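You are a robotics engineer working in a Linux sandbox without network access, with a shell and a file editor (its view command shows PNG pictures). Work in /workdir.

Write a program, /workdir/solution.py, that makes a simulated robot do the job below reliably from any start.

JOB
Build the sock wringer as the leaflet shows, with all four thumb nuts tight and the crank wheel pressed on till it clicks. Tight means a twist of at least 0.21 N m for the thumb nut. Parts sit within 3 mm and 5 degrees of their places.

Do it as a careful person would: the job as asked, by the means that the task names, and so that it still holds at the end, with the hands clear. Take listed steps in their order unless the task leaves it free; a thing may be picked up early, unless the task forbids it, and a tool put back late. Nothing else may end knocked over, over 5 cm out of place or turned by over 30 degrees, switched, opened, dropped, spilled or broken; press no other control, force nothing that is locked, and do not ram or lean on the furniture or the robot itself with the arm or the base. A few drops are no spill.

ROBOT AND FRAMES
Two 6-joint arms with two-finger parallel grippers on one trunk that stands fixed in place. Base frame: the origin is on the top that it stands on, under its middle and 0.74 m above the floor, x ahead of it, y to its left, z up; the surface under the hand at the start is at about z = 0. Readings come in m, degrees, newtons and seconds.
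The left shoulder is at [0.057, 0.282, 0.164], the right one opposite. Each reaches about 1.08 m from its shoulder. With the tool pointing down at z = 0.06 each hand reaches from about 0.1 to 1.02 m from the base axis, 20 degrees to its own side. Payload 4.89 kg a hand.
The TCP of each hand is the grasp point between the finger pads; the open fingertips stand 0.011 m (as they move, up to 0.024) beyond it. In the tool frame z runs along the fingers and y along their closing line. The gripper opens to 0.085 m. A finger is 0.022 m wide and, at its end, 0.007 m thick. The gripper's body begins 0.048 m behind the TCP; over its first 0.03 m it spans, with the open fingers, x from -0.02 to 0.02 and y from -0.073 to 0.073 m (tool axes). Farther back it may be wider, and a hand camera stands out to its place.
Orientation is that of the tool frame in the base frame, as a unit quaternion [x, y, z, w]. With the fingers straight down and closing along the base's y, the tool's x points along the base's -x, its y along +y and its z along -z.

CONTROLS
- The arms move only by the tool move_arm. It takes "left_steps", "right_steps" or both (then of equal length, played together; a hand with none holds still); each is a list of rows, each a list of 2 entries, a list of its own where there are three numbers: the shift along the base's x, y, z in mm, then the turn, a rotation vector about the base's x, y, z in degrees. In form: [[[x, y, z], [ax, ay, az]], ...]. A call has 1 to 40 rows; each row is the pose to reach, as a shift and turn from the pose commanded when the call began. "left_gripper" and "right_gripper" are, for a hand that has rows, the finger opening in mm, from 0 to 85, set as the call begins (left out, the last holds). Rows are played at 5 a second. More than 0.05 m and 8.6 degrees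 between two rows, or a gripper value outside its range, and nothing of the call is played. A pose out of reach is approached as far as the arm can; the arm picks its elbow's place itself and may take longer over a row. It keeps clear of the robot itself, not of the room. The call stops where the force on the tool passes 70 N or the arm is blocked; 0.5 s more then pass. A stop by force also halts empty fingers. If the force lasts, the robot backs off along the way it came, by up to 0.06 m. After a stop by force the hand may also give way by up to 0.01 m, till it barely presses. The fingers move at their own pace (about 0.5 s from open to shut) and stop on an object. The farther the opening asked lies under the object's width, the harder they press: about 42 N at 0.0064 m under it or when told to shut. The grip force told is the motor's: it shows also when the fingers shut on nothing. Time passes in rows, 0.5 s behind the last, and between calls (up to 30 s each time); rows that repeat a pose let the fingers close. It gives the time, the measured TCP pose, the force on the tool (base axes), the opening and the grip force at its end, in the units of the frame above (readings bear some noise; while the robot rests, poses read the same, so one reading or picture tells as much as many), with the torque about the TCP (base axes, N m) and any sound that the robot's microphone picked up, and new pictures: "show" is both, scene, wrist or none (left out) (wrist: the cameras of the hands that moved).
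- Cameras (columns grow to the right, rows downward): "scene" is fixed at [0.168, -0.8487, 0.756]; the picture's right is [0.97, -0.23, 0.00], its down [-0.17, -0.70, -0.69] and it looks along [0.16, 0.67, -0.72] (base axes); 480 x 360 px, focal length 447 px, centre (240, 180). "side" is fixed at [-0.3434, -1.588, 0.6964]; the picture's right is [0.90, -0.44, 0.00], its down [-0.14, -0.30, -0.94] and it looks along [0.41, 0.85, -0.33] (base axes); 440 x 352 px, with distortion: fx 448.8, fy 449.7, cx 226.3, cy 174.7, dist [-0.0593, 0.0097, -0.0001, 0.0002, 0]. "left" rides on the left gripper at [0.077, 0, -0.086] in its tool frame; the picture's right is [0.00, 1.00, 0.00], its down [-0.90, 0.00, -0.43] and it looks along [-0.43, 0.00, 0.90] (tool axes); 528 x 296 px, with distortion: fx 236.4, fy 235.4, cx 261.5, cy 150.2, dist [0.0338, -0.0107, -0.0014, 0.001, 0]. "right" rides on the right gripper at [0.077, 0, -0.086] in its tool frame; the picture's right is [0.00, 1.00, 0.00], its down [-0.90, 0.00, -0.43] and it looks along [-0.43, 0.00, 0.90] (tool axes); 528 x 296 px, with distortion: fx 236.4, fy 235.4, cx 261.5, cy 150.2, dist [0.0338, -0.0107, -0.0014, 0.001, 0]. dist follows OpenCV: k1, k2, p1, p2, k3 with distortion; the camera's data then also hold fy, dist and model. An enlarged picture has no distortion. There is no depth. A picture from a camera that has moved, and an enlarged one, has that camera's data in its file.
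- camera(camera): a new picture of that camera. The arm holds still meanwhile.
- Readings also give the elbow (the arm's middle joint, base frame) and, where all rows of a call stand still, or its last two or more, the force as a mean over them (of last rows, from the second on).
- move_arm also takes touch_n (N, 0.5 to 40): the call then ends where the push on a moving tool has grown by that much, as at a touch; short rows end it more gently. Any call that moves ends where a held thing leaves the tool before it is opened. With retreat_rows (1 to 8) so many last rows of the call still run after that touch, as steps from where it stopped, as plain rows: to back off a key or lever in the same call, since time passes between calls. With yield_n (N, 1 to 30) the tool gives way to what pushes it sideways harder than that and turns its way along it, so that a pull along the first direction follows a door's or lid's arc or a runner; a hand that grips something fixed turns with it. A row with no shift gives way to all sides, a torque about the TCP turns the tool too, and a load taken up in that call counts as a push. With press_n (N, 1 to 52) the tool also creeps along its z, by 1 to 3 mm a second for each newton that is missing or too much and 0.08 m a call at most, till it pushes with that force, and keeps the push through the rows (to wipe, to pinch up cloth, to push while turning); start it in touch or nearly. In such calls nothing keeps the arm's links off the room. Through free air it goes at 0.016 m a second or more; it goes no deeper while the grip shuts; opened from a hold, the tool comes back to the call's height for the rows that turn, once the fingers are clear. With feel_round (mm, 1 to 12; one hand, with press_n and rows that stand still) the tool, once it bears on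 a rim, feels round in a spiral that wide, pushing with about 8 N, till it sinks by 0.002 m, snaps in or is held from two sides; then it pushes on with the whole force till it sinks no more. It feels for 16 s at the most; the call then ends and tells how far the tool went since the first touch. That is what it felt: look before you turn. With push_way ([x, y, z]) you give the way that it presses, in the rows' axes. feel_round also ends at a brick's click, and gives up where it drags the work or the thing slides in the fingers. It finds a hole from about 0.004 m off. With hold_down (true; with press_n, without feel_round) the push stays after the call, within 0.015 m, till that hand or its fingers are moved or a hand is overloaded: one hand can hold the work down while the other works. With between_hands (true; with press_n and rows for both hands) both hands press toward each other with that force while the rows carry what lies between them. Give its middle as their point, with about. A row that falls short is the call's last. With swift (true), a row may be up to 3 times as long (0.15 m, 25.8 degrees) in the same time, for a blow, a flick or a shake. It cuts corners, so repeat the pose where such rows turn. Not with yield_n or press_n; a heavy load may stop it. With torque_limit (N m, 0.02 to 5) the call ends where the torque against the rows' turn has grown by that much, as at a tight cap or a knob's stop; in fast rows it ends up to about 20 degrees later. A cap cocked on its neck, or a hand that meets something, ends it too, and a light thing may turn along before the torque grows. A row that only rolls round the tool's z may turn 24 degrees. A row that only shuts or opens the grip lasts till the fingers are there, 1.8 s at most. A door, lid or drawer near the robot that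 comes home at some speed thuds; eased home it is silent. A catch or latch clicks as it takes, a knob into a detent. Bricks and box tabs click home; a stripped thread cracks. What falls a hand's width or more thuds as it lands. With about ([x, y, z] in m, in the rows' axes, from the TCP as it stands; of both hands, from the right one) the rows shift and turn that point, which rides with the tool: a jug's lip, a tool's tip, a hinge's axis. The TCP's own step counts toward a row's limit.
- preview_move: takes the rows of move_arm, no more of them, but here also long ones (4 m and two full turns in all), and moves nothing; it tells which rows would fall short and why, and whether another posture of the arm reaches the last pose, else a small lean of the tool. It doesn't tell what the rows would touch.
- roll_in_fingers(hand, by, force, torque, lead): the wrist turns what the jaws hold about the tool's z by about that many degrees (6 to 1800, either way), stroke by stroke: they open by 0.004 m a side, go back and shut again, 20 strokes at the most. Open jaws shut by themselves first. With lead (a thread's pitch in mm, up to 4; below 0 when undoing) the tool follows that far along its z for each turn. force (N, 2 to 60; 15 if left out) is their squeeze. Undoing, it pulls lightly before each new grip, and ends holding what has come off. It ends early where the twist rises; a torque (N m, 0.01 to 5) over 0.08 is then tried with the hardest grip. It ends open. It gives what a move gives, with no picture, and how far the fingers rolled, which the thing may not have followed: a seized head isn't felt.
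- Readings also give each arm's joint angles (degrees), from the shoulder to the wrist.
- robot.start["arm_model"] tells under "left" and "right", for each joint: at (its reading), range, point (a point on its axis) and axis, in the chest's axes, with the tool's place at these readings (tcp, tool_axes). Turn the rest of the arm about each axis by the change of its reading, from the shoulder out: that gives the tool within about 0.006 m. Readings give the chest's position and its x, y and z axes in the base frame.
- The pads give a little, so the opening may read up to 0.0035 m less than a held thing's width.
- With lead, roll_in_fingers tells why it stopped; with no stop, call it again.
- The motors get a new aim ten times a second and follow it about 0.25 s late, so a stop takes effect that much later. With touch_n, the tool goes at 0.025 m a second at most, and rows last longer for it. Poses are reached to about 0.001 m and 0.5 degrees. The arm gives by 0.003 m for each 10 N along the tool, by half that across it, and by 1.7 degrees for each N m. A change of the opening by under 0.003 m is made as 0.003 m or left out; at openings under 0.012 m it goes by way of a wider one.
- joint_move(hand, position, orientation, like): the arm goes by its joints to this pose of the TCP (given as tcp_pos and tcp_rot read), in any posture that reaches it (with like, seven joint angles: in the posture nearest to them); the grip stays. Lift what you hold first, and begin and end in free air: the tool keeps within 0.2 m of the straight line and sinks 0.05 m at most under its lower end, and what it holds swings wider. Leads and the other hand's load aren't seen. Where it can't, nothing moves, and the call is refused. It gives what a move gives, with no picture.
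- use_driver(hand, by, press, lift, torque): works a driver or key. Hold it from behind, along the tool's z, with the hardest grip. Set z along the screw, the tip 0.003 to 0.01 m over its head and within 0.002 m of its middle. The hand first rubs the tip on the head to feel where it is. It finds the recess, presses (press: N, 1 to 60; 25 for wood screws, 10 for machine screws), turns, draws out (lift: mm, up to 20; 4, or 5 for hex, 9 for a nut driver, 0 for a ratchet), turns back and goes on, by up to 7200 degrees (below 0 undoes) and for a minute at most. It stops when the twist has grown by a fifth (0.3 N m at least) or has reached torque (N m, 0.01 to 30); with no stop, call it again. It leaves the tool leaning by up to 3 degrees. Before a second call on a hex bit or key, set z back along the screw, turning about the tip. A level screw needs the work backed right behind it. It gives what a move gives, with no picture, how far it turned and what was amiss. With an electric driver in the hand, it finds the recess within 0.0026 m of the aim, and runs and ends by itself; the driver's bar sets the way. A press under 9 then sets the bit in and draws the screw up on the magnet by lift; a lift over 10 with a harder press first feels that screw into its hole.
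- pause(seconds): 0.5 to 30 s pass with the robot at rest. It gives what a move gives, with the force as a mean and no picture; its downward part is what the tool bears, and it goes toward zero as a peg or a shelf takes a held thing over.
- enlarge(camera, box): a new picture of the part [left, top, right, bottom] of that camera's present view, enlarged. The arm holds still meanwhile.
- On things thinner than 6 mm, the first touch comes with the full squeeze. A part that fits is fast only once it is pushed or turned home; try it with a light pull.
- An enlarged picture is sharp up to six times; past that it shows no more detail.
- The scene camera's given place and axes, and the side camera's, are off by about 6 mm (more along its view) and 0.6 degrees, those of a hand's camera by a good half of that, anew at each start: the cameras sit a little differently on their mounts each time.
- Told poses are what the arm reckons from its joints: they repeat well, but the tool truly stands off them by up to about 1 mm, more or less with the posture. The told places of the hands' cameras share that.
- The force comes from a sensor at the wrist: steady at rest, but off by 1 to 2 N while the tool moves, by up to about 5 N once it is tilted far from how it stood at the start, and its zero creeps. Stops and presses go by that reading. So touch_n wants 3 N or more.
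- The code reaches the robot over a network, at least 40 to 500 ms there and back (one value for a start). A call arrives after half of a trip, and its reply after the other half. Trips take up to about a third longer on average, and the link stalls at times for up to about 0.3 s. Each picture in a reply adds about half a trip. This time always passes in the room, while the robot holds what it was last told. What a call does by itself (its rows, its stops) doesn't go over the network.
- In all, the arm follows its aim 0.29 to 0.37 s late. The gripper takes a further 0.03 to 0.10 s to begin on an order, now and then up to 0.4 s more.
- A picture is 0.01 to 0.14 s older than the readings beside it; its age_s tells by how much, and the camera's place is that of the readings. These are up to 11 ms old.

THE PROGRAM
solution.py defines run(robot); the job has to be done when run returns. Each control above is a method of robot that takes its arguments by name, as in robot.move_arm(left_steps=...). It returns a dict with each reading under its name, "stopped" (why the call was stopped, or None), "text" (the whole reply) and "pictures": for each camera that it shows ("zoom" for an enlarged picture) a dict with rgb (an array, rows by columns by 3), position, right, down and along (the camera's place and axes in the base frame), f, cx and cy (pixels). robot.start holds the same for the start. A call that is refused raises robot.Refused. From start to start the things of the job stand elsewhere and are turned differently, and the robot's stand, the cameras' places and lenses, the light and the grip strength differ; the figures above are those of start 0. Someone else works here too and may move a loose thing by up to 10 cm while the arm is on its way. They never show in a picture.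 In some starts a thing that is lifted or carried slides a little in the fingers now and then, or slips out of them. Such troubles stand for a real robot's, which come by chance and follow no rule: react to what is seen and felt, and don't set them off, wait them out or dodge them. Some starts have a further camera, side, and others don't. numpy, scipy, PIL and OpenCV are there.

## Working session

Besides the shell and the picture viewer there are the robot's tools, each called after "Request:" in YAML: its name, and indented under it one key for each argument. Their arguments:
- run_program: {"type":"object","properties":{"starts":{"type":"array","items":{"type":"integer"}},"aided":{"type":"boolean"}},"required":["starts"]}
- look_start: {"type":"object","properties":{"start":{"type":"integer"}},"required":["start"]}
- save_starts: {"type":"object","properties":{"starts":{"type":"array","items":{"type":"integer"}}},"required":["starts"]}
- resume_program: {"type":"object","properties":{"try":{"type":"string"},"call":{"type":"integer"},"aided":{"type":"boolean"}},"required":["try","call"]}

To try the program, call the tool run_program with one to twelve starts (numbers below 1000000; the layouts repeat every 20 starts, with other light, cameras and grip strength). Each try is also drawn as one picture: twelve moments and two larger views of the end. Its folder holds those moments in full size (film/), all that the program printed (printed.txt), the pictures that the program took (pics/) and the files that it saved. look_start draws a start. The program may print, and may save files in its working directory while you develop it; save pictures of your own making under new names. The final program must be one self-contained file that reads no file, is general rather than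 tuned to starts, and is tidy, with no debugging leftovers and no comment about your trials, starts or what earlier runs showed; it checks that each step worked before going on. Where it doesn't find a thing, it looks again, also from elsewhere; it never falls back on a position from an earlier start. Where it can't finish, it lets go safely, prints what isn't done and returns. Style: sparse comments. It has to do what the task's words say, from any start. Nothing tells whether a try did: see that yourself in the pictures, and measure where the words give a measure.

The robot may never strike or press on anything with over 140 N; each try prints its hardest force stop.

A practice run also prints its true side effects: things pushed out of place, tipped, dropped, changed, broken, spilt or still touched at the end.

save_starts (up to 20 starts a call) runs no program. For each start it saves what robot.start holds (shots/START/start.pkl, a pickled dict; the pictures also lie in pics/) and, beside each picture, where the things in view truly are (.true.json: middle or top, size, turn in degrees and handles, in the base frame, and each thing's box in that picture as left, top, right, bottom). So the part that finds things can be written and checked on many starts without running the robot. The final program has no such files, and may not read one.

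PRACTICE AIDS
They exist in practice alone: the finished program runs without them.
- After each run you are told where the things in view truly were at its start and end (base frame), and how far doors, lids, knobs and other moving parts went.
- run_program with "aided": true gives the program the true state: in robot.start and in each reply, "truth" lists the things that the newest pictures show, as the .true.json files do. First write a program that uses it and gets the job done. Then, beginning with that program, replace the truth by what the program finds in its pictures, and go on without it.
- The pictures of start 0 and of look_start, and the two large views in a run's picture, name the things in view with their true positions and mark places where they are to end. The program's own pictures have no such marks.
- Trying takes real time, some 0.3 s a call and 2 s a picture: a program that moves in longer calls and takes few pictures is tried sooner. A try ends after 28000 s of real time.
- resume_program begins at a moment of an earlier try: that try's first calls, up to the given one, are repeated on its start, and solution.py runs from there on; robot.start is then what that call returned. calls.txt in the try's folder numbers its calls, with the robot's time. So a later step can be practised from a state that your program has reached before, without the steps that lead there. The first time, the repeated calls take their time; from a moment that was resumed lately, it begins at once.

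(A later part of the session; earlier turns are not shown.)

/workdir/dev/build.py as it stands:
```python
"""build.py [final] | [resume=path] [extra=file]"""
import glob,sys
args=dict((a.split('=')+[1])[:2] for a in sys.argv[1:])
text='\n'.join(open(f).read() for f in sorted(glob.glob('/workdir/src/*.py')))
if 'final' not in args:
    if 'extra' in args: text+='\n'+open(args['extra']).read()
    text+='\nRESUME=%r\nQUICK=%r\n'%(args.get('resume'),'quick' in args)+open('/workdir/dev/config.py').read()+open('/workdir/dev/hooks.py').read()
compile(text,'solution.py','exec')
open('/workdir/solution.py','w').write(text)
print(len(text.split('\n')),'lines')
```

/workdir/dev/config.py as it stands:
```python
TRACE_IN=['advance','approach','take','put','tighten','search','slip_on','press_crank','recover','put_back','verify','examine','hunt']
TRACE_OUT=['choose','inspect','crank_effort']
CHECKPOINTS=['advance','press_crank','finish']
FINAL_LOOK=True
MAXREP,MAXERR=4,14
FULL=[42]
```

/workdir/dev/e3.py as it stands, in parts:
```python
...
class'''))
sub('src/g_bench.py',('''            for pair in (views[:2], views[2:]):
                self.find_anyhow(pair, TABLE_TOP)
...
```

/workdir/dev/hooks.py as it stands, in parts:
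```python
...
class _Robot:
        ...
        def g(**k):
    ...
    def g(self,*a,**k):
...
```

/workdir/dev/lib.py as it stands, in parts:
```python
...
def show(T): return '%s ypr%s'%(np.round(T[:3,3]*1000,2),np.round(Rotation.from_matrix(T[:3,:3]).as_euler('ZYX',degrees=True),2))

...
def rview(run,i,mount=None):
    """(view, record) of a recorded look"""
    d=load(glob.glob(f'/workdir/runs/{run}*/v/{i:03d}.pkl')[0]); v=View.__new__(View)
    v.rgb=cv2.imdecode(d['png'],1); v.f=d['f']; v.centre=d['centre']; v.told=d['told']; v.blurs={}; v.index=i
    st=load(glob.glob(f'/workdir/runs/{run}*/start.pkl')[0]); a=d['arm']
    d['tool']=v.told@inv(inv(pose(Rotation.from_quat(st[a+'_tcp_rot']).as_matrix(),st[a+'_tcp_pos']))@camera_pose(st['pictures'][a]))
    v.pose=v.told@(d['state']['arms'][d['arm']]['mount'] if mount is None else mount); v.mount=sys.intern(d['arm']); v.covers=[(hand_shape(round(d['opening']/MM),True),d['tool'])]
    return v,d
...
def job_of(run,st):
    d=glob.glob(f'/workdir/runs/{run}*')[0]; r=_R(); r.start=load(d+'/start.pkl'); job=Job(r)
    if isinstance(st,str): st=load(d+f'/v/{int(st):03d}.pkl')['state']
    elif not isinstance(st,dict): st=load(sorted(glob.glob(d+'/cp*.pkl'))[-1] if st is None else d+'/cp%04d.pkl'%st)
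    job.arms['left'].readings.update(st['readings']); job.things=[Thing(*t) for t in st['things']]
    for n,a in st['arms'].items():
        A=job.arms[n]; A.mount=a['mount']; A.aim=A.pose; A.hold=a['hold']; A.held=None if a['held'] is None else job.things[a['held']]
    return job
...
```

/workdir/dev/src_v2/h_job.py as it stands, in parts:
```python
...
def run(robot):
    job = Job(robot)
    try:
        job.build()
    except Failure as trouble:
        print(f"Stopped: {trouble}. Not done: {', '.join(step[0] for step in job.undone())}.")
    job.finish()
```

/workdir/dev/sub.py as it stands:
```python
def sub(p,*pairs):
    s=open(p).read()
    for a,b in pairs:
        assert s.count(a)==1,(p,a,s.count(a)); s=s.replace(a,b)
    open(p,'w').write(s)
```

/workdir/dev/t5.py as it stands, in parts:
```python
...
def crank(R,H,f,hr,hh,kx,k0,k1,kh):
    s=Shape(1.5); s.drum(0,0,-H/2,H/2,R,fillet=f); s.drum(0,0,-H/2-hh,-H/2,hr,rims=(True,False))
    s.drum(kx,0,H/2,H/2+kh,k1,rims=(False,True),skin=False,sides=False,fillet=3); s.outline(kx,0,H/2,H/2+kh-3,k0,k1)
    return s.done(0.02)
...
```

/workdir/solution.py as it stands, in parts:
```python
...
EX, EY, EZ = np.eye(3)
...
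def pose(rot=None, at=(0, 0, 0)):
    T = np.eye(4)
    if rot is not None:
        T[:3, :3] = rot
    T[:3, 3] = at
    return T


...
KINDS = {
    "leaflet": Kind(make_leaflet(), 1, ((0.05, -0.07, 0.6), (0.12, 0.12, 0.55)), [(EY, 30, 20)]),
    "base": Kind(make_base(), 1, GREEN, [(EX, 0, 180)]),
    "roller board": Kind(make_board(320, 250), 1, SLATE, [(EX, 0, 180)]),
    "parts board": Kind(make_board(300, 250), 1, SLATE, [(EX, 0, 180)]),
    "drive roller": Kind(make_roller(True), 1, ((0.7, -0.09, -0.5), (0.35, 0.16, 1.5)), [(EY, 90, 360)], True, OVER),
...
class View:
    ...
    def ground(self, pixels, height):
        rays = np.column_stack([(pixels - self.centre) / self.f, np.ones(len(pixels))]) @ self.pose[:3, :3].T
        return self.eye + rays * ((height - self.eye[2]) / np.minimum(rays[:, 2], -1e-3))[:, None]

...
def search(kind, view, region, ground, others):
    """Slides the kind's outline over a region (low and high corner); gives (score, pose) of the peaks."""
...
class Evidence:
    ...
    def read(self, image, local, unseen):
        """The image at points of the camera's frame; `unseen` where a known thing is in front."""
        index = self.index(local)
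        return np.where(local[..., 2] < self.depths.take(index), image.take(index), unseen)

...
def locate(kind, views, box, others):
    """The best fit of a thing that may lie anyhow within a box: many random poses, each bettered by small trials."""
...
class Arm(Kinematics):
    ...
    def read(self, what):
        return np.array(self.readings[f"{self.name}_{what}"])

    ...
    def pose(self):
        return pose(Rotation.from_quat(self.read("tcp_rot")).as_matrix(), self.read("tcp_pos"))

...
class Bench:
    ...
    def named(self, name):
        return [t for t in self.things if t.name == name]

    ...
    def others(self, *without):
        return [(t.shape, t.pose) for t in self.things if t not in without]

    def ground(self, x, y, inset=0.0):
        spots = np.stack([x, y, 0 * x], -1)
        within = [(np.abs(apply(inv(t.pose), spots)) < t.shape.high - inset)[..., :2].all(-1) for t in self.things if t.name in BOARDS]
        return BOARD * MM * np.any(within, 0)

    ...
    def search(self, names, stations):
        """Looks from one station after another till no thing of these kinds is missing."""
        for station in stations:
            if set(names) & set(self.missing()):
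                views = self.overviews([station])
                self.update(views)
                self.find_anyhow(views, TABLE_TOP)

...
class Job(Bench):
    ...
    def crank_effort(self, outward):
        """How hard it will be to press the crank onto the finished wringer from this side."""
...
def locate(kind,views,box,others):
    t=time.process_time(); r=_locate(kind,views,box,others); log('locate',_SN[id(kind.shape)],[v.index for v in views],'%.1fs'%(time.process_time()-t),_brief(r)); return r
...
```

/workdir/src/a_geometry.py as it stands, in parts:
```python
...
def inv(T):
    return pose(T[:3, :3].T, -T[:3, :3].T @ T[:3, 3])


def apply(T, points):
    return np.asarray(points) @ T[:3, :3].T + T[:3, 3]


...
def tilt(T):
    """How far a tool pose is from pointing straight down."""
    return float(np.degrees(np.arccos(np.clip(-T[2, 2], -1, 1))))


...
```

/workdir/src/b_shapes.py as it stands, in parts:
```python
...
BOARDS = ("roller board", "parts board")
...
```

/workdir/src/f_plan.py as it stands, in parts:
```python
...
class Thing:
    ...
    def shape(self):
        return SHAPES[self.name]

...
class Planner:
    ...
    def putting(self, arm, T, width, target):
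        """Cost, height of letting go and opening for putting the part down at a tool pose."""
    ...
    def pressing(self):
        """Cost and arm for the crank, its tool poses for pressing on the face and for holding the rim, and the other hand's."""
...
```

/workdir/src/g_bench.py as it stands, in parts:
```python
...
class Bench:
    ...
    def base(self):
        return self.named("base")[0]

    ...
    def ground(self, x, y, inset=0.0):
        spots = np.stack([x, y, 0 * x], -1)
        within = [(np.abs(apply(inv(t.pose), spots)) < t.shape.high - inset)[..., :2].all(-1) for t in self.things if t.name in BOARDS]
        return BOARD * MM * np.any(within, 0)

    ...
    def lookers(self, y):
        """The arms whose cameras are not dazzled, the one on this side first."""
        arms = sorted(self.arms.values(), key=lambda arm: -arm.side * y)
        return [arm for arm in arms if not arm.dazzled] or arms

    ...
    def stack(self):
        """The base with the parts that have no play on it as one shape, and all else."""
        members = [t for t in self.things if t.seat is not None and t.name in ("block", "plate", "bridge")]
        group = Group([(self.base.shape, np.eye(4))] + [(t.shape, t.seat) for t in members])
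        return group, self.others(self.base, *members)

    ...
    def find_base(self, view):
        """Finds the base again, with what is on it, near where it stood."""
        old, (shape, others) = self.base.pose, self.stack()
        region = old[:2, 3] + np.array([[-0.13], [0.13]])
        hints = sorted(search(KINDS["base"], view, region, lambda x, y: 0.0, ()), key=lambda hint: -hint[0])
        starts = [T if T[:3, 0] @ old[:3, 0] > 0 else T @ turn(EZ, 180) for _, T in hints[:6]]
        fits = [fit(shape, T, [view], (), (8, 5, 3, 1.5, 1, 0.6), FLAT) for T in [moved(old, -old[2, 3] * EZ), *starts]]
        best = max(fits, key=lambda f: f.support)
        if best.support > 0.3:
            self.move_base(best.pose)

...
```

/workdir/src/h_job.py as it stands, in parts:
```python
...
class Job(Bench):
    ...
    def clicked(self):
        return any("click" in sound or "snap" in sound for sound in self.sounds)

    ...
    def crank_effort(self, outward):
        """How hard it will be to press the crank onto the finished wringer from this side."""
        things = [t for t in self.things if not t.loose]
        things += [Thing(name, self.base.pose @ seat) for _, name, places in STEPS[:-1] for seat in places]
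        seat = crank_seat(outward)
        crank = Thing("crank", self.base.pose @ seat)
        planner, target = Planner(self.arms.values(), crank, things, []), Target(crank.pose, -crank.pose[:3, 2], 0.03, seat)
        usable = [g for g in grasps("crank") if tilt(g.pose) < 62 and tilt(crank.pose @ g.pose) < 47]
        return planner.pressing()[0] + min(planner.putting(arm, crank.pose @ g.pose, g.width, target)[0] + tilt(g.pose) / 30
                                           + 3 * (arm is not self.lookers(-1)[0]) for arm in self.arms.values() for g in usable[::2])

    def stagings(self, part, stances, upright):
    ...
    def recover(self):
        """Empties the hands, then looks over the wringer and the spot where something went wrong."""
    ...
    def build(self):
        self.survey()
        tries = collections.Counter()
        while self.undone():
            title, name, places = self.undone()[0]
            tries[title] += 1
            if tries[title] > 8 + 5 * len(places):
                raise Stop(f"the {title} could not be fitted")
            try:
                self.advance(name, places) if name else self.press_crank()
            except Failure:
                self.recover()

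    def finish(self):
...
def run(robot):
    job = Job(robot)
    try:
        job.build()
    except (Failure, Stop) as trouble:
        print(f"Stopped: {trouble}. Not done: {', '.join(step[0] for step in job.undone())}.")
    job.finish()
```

```bash
cd /workdir && rm -rf src_bak_038 && cp -r src src_bak_038 && python3 dev/build.py final && (python3 -m pyflakes solution.py 2>&1 | head -5; true) && python3 - <<'EOF'
import ast,re,collections
s=open('solution.py').read(); t=ast.parse(s)
words=collections.Counter(re.findall(r'[A-Za-z_][A-Za-z_0-9]*',s))
defs=set()
for n in ast.walk(t):
    if isinstance(n,(ast.FunctionDef,ast.ClassDef)): defs.add(n.name)
    if isinstance(n,ast.Name) and isinstance(n.ctx,ast.Store): defs.add(n.id)
    if isinstance(n,ast.Attribute) and isinstance(n.ctx,ast.Store): defs.add(n.attr)
    if isinstance(n,ast.alias): defs.add((n.asname or n.name).split('.')[0])
    if isinstance(n,ast.arg): defs.add(n.arg)
print('used once:',sorted(d for d in defs if words[d]==1))
# unused arguments and locals
for f in ast.walk(t):
    if isinstance(f,ast.FunctionDef):
        loads={n.id for n in ast.walk(f) if isinstance(n,ast.Name) and isinstance(n.ctx,ast.Load)}
        st={n.id for n in ast.walk(f) if isinstance(n,ast.Name) and isinstance(n.ctx,ast.Store)}|{a.arg for a in f.args.args}
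        u=st-loads-{'_','self'}
        if u: print(f.name,u)
print('longest line',max(map(len,s.split('\n'))), 'over 130:',sum(len(l)>130 for l in s.split('\n')))
print([l.strip() for l in s.split('\n') if re.search(r'\b(open|print|pickle|truth|log)\(',l) or 'truth' in l])
EOF
grep -n "#" solution.py | grep -v "# -----" | cut -c1-170; grep -n -B3 "^# -----" solution.py | grep -c '^[0-9]*-$'; grep -n -B2 "^# -----" solution.py | cut -c1-90
```

```text
2373 lines
python3.13: No module named pyflakes
used once: []
find_base {'others'}
longest line 138 over 130: 6
['logs = np.log(image + 6)', 'print(f"Stopped: {trouble}. Not done: {\', \'.join(step[0] for step in job.undone())}.")']
251:        # An inner edge right beside the outline can't be told from it.
454:FINE = np.float32(256)  # blurred pictures are kept in this many steps to a grey level
1643:        # The other arm stays, or steps aside at once, or only after this one has drawn back.
1821:        # The newest view is the one that the hand goes in from, so it has the last word.
1824:        # Glare can hide a part's colour, so clear edges alone will do.
1921:# Parts that no stud guides: how high over its seat each gets a last look, and how far it may be off (mm).
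1924:# How a part may be put down on its way to standing upright; from a slant it tips the rest of the way.
14
27-
28-
29:# ---------------------------------------------------------------- poses
--
122-
123-
124:# ---------------------------------------------------------------- models of the parts
--
450-
451-
452:# ---------------------------------------------------------------- pictures and model 
--
674-    return Fit(T, good / max(total, 8.0), count)
675-
676:# ---------------------------------------------------------------- finding things
--
928-    return max(clear, key=lambda f: f.score, default=Fit(np.eye(4)))
929-
930:# ---------------------------------------------------------------- the arms and hands
--
1224-
1225-
1226:# ---------------------------------------------------------------- planning
--
1588-
1589-
1590:# ---------------------------------------------------------------- the table and what
--
1895-        return spots[:3]
1896-
1897:# ---------------------------------------------------------------- the job
```

```bash
cd /workdir && python3 - <<'EOF'
import sys; sys.path.insert(0,'dev')
from sub import sub
sub('src/g_bench.py',("old, (shape, others) = self.base.pose, self.stack()","old, shape = self.base.pose, self.stack()[0]"))
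sub('dev/build.py',("text='\\n'.join(open(f).read() for f in sorted(glob.glob('/workdir/src/*.py')))","text='\\n\\n\\n'.join(open(f).read().strip('\\n') for f in sorted(glob.glob('/workdir/src/*.py')))+'\\n'"))
EOF
python3 dev/build.py final; awk 'length>130 {print FILENAME": "FNR": "$0}' src/*.py; ls runs/037_start138 | grep -v "^cp" ; tail -n 62 runs/037_start138/calls.txt | head -30 | cut -c1-200; grep -n roll_in runs/037_start138/calls.txt | head -8 | cut -c1-250; cat dev/ends.py; df -h /workdir | tail -1; du -sh runs
```

```text
2375 lines
src/d_find.py: 184:         rows, lines, skin = (np.arange(len(a))[::len(a) // n + 1] for a, n in ((shape.rows, 50), (shape.outlines, 12), (shape.skin, 24)))
src/d_find.py: 189:         own = np.concatenate([np.broadcast_to(rows[:, :3], (len(R), len(rows), 3)), lines[:, :3] + aside, lines[:, :3] - aside], 1)
src/d_find.py: 191:         weights = np.hstack([seen * rows[:, 12], density * np.linalg.norm(sight[:, :2], axis=1)[:, None] * np.tile(lines[:, 5], 2)])
src/d_find.py: 197:         return (weights * agreement).sum(1) / weights.sum(1) + 0.6 * self.read(self.colours, 0.8 * skin @ to_camera + origin, 0.2).mean(1)
src/g_bench.py: 38:         within = [(np.abs(apply(inv(t.pose), spots)) < t.shape.high - inset)[..., :2].all(-1) for t in self.things if t.name in BOARDS]
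src/h_job.py: 87:                                            + 3 * (arm is not self.lookers(-1)[0]) for arm in self.arms.values() for g in usable[::2])
calls.txt
film
film.png
log.txt
pics
printed.txt
solution.py
start.pkl
v
941 2219.7 s move_arm
942 2221.9 s move_arm
943 2228.4 s move_arm
944 2229.9 s move_arm
945 2231.1 s pause
946 2231.2 s enlarge
947 2231.4 s enlarge
948 2231.6 s enlarge
949 2231.8 s enlarge
950 2232.0 s enlarge
951 2232.2 s enlarge
952 2233.6 s pause
953 2233.8 s enlarge
954 2234.0 s enlarge
955 2234.2 s enlarge
956 2234.4 s enlarge
957 2236.2 s move_arm
958 2240.3 s move_arm
959 2259.1 s move_arm
960 2260.4 s move_arm
961 2262.4 s move_arm
962 2264.8 s move_arm
963 2266.0 s pause
964 2266.1 s enlarge
965 2266.3 s enlarge
966 2271.8 s move_arm
967 2275.8 s move_arm
968 2277.4 s move_arm
969 2279.2 s move_arm
970 2283.2 s move_arm
590:590 941.1 s roll_in_fingers
593:593 1006.7 s roll_in_fingers
596:596 1045.4 s roll_in_fingers
626:626 1158.2 s roll_in_fingers
628:628 1221.6 s roll_in_fingers
630:630 1258.3 s roll_in_fingers
677:677 1407.3 s roll_in_fingers
680:680 1472.3 s roll_in_fingers
exec(open('/workdir/dev/lib.py').read())
ims=[];lab=[]
for r in sorted(glob.glob(f'runs/{sys.argv[1]}_*')):
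    run=os.path.basename(r); fs=sorted(glob.glob(r+'/v/*.pkl'))
    if not fs: continue
    d=load(fs[-1])
    if d['why']!='_f': continue
    im=cv2.imdecode(d['png'],1); im=(255*(im/255.)**0.8).astype('u1')
    ims.append(cv2.resize(im,(520,380),interpolation=cv2.INTER_AREA)); lab.append(run)
sheet(ims,'pics/ends.png',3,lab)
/dev/vda        252G  9.1G   73G  12% /
7.1G	runs
```

```bash
cd /workdir && python3 - <<'EOF'
import sys; sys.path.insert(0,'dev')
from sub import sub
sub('src/d_find.py',
("""        rows, lines, skin = (np.arange(len(a))[::len(a) // n + 1] for a, n in ((shape.rows, 50), (shape.outlines, 12), (shape.skin, 24)))
        density = len(shape.outlines) / max(len(lines), 1) * len(rows) / len(shape.rows)
        rows, lines, skin = shape.rows[rows], shape.outlines[lines], shape.skin[skin]
""","""        rows, lines, skin = (a[::len(a) // n + 1] for a, n in ((shape.rows, 50), (shape.outlines, 12), (shape.skin, 24)))
        density = len(shape.outlines) / max(len(lines), 1) * len(rows) / len(shape.rows)
"""),
("""        own = np.concatenate([np.broadcast_to(rows[:, :3], (len(R), len(rows), 3)), lines[:, :3] + aside, lines[:, :3] - aside], 1)
""","""        fixed = np.broadcast_to(rows[:, :3], (len(R), len(rows), 3))
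        own = np.concatenate([fixed, lines[:, :3] + aside, lines[:, :3] - aside], 1)
"""),
("""        weights = np.hstack([seen * rows[:, 12], density * np.linalg.norm(sight[:, :2], axis=1)[:, None] * np.tile(lines[:, 5], 2)])
""","""        broadside = np.linalg.norm(sight[:, :2], axis=1)[:, None]
        weights = np.hstack([seen * rows[:, 12], density * broadside * np.tile(lines[:, 5], 2)])
"""),
("""        return (weights * agreement).sum(1) / weights.sum(1) + 0.6 * self.read(self.colours, 0.8 * skin @ to_camera + origin, 0.2).mean(1)
""","""        colour = self.read(self.colours, 0.8 * skin @ to_camera + origin, 0.2).mean(1)
        return (weights * agreement).sum(1) / weights.sum(1) + 0.6 * colour
"""))
sub('src/g_bench.py',
("""        spots = np.stack([x, y, 0 * x], -1)
        within = [(np.abs(apply(inv(t.pose), spots)) < t.shape.high - inset)[..., :2].all(-1) for t in self.things if t.name in BOARDS]
""","""        spots, boards = np.stack([x, y, 0 * x], -1), [t for t in self.things if t.name in BOARDS]
        within = [(np.abs(apply(inv(t.pose), spots)) < t.shape.high - inset)[..., :2].all(-1) for t in boards]
"""))
sub('src/h_job.py',
("""        return planner.pressing()[0] + min(planner.putting(arm, crank.pose @ g.pose, g.width, target)[0] + tilt(g.pose) / 30
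                                           + 3 * (arm is not self.lookers(-1)[0]) for arm in self.arms.values() for g in usable[::2])
""","""        efforts = [planner.putting(arm, crank.pose @ g.pose, g.width, target)[0] + tilt(g.pose) / 30
                   + 3 * (arm is not self.lookers(-1)[0]) for arm in self.arms.values() for g in usable[::2]]
        return planner.pressing()[0] + min(efforts)
"""),
("""            except Failure:
                self.recover()
""","""            except Failure as trouble:
                print(f"Setback with the {title}: {trouble}.")
                self.recover()
"""),
("""        job.build()
    except""","""        job.build()
        print("The wringer is built: four nuts are tight and the crank has clicked.")
    except"""))
EOF
cat dev/lib.py | head -50; sed -n 1,30p dev/t75.py; sed -n 1,30p dev/t78.py
```

```text
import glob,pickle,os,sys,time
os.environ.setdefault('OMP_NUM_THREADS','1');os.environ.setdefault('OPENBLAS_NUM_THREADS','1')
for _f in sorted(glob.glob('/workdir/src/*.py')): exec(compile(open(_f).read(),_f,'exec'))
from PIL import Image
np.set_printoptions(precision=4,suppress=True,linewidth=160)
def load(f): return pickle.load(open(f,'rb'))
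def draw(view,items,scale=2,others=(),crop=None,gamma=0.8):
    im=cv2.resize(view.rgb,None,fx=scale,fy=scale,interpolation=cv2.INTER_CUBIC)
    im=(255*(im/255.)**gamma).astype('u1')
    for it in items:
        shape,T=it[:2]; col=it[2] if len(it)>2 else (0,255,255)
        _,px,n,w=view.outline(shape,T,[o for o in others if o[1] is not T])
        for p,nn in zip(px,n):
            q=(p+0.5)*scale-0.5; t=np.array([nn[1],-nn[0]])*1.5
            cv2.line(im,tuple(((q-t)*16).astype(int)),tuple(((q+t)*16).astype(int)),col,1,cv2.LINE_AA,4)
    return im
def sheet(ims,out,cols=2,labels=None):
    w=max(i.shape[1] for i in ims);h=max(i.shape[0] for i in ims)
    W=np.zeros((h*((len(ims)+cols-1)//cols),w*cols,3),'u1')
    for k,im in enumerate(ims):
        im=np.ascontiguousarray(im)
        if labels: cv2.putText(im,str(labels[k]),(3,14),0,0.5,(255,255,0),1,cv2.LINE_AA)
        W[(k//cols)*h:(k//cols)*h+im.shape[0],(k%cols)*w:(k%cols)*w+im.shape[1]]=im
    Image.fromarray(W).save(out)
def show(T): return '%s ypr%s'%(np.round(T[:3,3]*1000,2),np.round(Rotation.from_matrix(T[:3,:3]).as_euler('ZYX',degrees=True),2))

def survey_views(s):
    S=load(f'/workdir/data/survey{s}.pkl')['views']; out=[]
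    for i in range(0,24,6):
        r=S[i]['reading']; h=S[i]['hand']; T=pose(Rotation.from_quat(r[h+'_tcp_rot']).as_matrix(),r[h+'_tcp_pos'])
        out.append(View(S[i:i+6],np.eye(4),[(hand_shape(85,True),T)]))
    return out,S[0]['truth']
NAMES={'wringer base':'base','bearing block':'block','rubber spring':'spring','keeper plate':'plate','lower roller':'lower roller','drive roller':'drive roller','top bridge':'bridge','drip tray':'tray','thumb nut':'nut','crank wheel':'crank','roller board':'roller board'}
def rview(run,i,mount=None):
    """(view, record) of a recorded look"""
    d=load(glob.glob(f'/workdir/runs/{run}*/v/{i:03d}.pkl')[0]); v=View.__new__(View)
    v.rgb=cv2.imdecode(d['png'],1); v.f=d['f']; v.centre=d['centre']; v.told=d['told']; v.blurs={}; v.index=i
    st=load(glob.glob(f'/workdir/runs/{run}*/start.pkl')[0]); a=d['arm']
    d['tool']=v.told@inv(inv(pose(Rotation.from_quat(st[a+'_tcp_rot']).as_matrix(),st[a+'_tcp_pos']))@camera_pose(st['pictures'][a]))
    v.pose=v.told@(d['state']['arms'][d['arm']]['mount'] if mount is None else mount); v.mount=sys.intern(d['arm']); v.covers=[(hand_shape(round(d['opening']/MM),True),d['tool'])]
    return v,d
def rothers(d): return [(SHAPES[n],T) for n,T,_ in d['state']['things']]
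class _R: pass
def job_of(run,st):
    d=glob.glob(f'/workdir/runs/{run}*')[0]; r=_R(); r.start=load(d+'/start.pkl'); job=Job(r)
    if isinstance(st,str): st=load(d+f'/v/{int(st):03d}.pkl')['state']
    elif not isinstance(st,dict): st=load(sorted(glob.glob(d+'/cp*.pkl'))[-1] if st is None else d+'/cp%04d.pkl'%st)
    job.arms['left'].readings.update(st['readings']); job.things=[Thing(*t) for t in st['things']]
    for n,a in st['arms'].items():
        A=job.arms[n]; A.mount=a['mount']; A.aim=A.pose; A.hold=a['hold']; A.held=None if a['held'] is None else job.things[a['held']]
exec(open('/workdir/dev/lib.py').read())
import re
# replays every inspect of the given runs
for r in sorted(sum((glob.glob(f'runs/{a}*') for a in sys.argv[1:]),[])):
    run=os.path.basename(r); L=open(r+'/log.txt').read().split('\n'); out=[]
    for k,l in enumerate(L):
        m=re.search(r'refine inspect ([a-z ]+) \[([\d, ]+)\]',l)
        if not m: continue
        was=next(x for x in L[k:] if 'inspect ->' in x); was='True' in was
        ids=[int(x) for x in m[2].split(',')]; vs=[rview(run,i) for i in ids]; job=job_of(run,vs[-1][1]['state']); views=[v for v,_ in vs]
        p=np.array([float(x) for x in re.search(r'n\d+ \[([^\]]+)\]',l)[1].split()])*MM
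        part=min([t for t in job.named(m[1]) if t.loose],key=lambda t:np.linalg.norm(t.pose[:3,3]-p))
        now=job.inspect(part,views)
        nxt=next((x for x in L[k:k+8] if 'choose -> [' in x),None); d=0
        if was and nxt: d=np.linalg.norm(np.array([float(x) for x in re.search(r'\[[a-z ]+\[([^\]]+)\]',nxt)[1].split()])-part.pose[:3,3]/MM)
        if now!=was or d>0.6: out.append((m[1],ids[-1],was,bool(now),round(float(d),1)))
    print(run,out,flush=True)
"""dry run with one dazzled camera"""
exec(open('/workdir/dev/t63.py').read().split("if __name__=='__main__':")[0])
for s in map(int,sys.argv[2:]):
    job=first_job('034_start67'); leaf=job.named('leaflet'); job.things=[Thing(n,T) for n,T in load(f'/workdir/data/scene{s}.pkl')]
    job.arms[sys.argv[1]].dazzled=True
    if s==9:
        A=job.arms[sys.argv[1]].other
        for x,y in STATIONS+FURTHER:
            R=turn(EY,12)@DOWN; print((x,y),A.joints(moved(R,np.array((x,y,.45))-apply(R,A.camera[:3,3]))) is not None,end='; ')
    for t in job.things:
        if t.loose: t.pose=levelled(t.name,resting(t.shape,t.pose,*t.pose[:2,3],job.ground(*t.pose[:2,3]))) if t.name=='nut' else t.pose
    if not job.named('leaflet'): job.things+=leaf
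    t=time.time(); o=whole(job); print(s,'%.0fs'%(time.time()-t),' || '.join(o),flush=True)
```

```bash
cd /workdir && cat > dev/t80.py <<'EOF'
import sys
exec(open('/workdir/dev/lib.py').read().replace("/workdir/src/*.py","/workdir/%s/*.py"%sys.argv[1]))
vs=[rview('037_start126',i) for i in (28,29,30,31)]; views=[v for v,_ in vs]; job=job_of('037_start126',vs[-1][1]['state'])
for name in ('bridge','drive roller'):
    t=job.named(name)[0]; f=locate(KINDS[name],views,t.pose[:3,3]+np.array([[-0.03],[0.03]]),job.others(t)); print(name,'%.4f %.4f'%(f.support,f.colour),show(f.pose))
print(job.ground(np.array([0.3,0.0]),np.array([-0.42,0.0])),[round(job.crank_effort(s*EX),4) for s in (1,-1)])
EOF
python3 dev/t80.py src_bak_038; python3 dev/t80.py src; python3 dev/build.py final; tail -n 32 solution.py; cp solution.py final_039.py; free -m | head -2
```

```text
bridge 0.5945 0.5771 [ 378.1  -424.76   12.7 ] ypr[90.   -0.08 -0.25]
drive roller 0.5661 0.7540 [ 290.7  -424.91   26.05] ypr[-0.   72.79 89.98]
[0.008 0.   ] [np.float64(2.5084), np.float64(2.308)]
bridge 0.5945 0.5771 [ 378.1  -424.76   12.7 ] ypr[90.   -0.08 -0.25]
drive roller 0.5661 0.7540 [ 290.7  -424.91   26.05] ypr[-0.   72.79 89.98]
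[0.008 0.   ] [np.float64(2.5084), np.float64(2.308)]
2380 lines
            part.setbacks.append(arm)
            raise

    def build(self):
        self.survey()
        tries = collections.Counter()
        while self.undone():
            title, name, places = self.undone()[0]
            tries[title] += 1
            if tries[title] > 8 + 5 * len(places):
                raise Stop(f"the {title} could not be fitted")
            try:
                self.advance(name, places) if name else self.press_crank()
            except Failure as trouble:
                print(f"Setback with the {title}: {trouble}.")
                self.recover()

    def finish(self):
        self.free_hands()
        for arm in self.arms.values():
            with suppress(Failure):
                self.park(arm)


def run(robot):
    job = Job(robot)
    try:
        job.build()
        print("The wringer is built: four nuts are tight and the crank has clicked.")
    except (Failure, Stop) as trouble:
        print(f"Stopped: {trouble}. Not done: {', '.join(step[0] for step in job.undone())}.")
    job.finish()
               total        used        free      shared  buff/cache   available
Mem:            3984         378        3482          13         394        3606
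```

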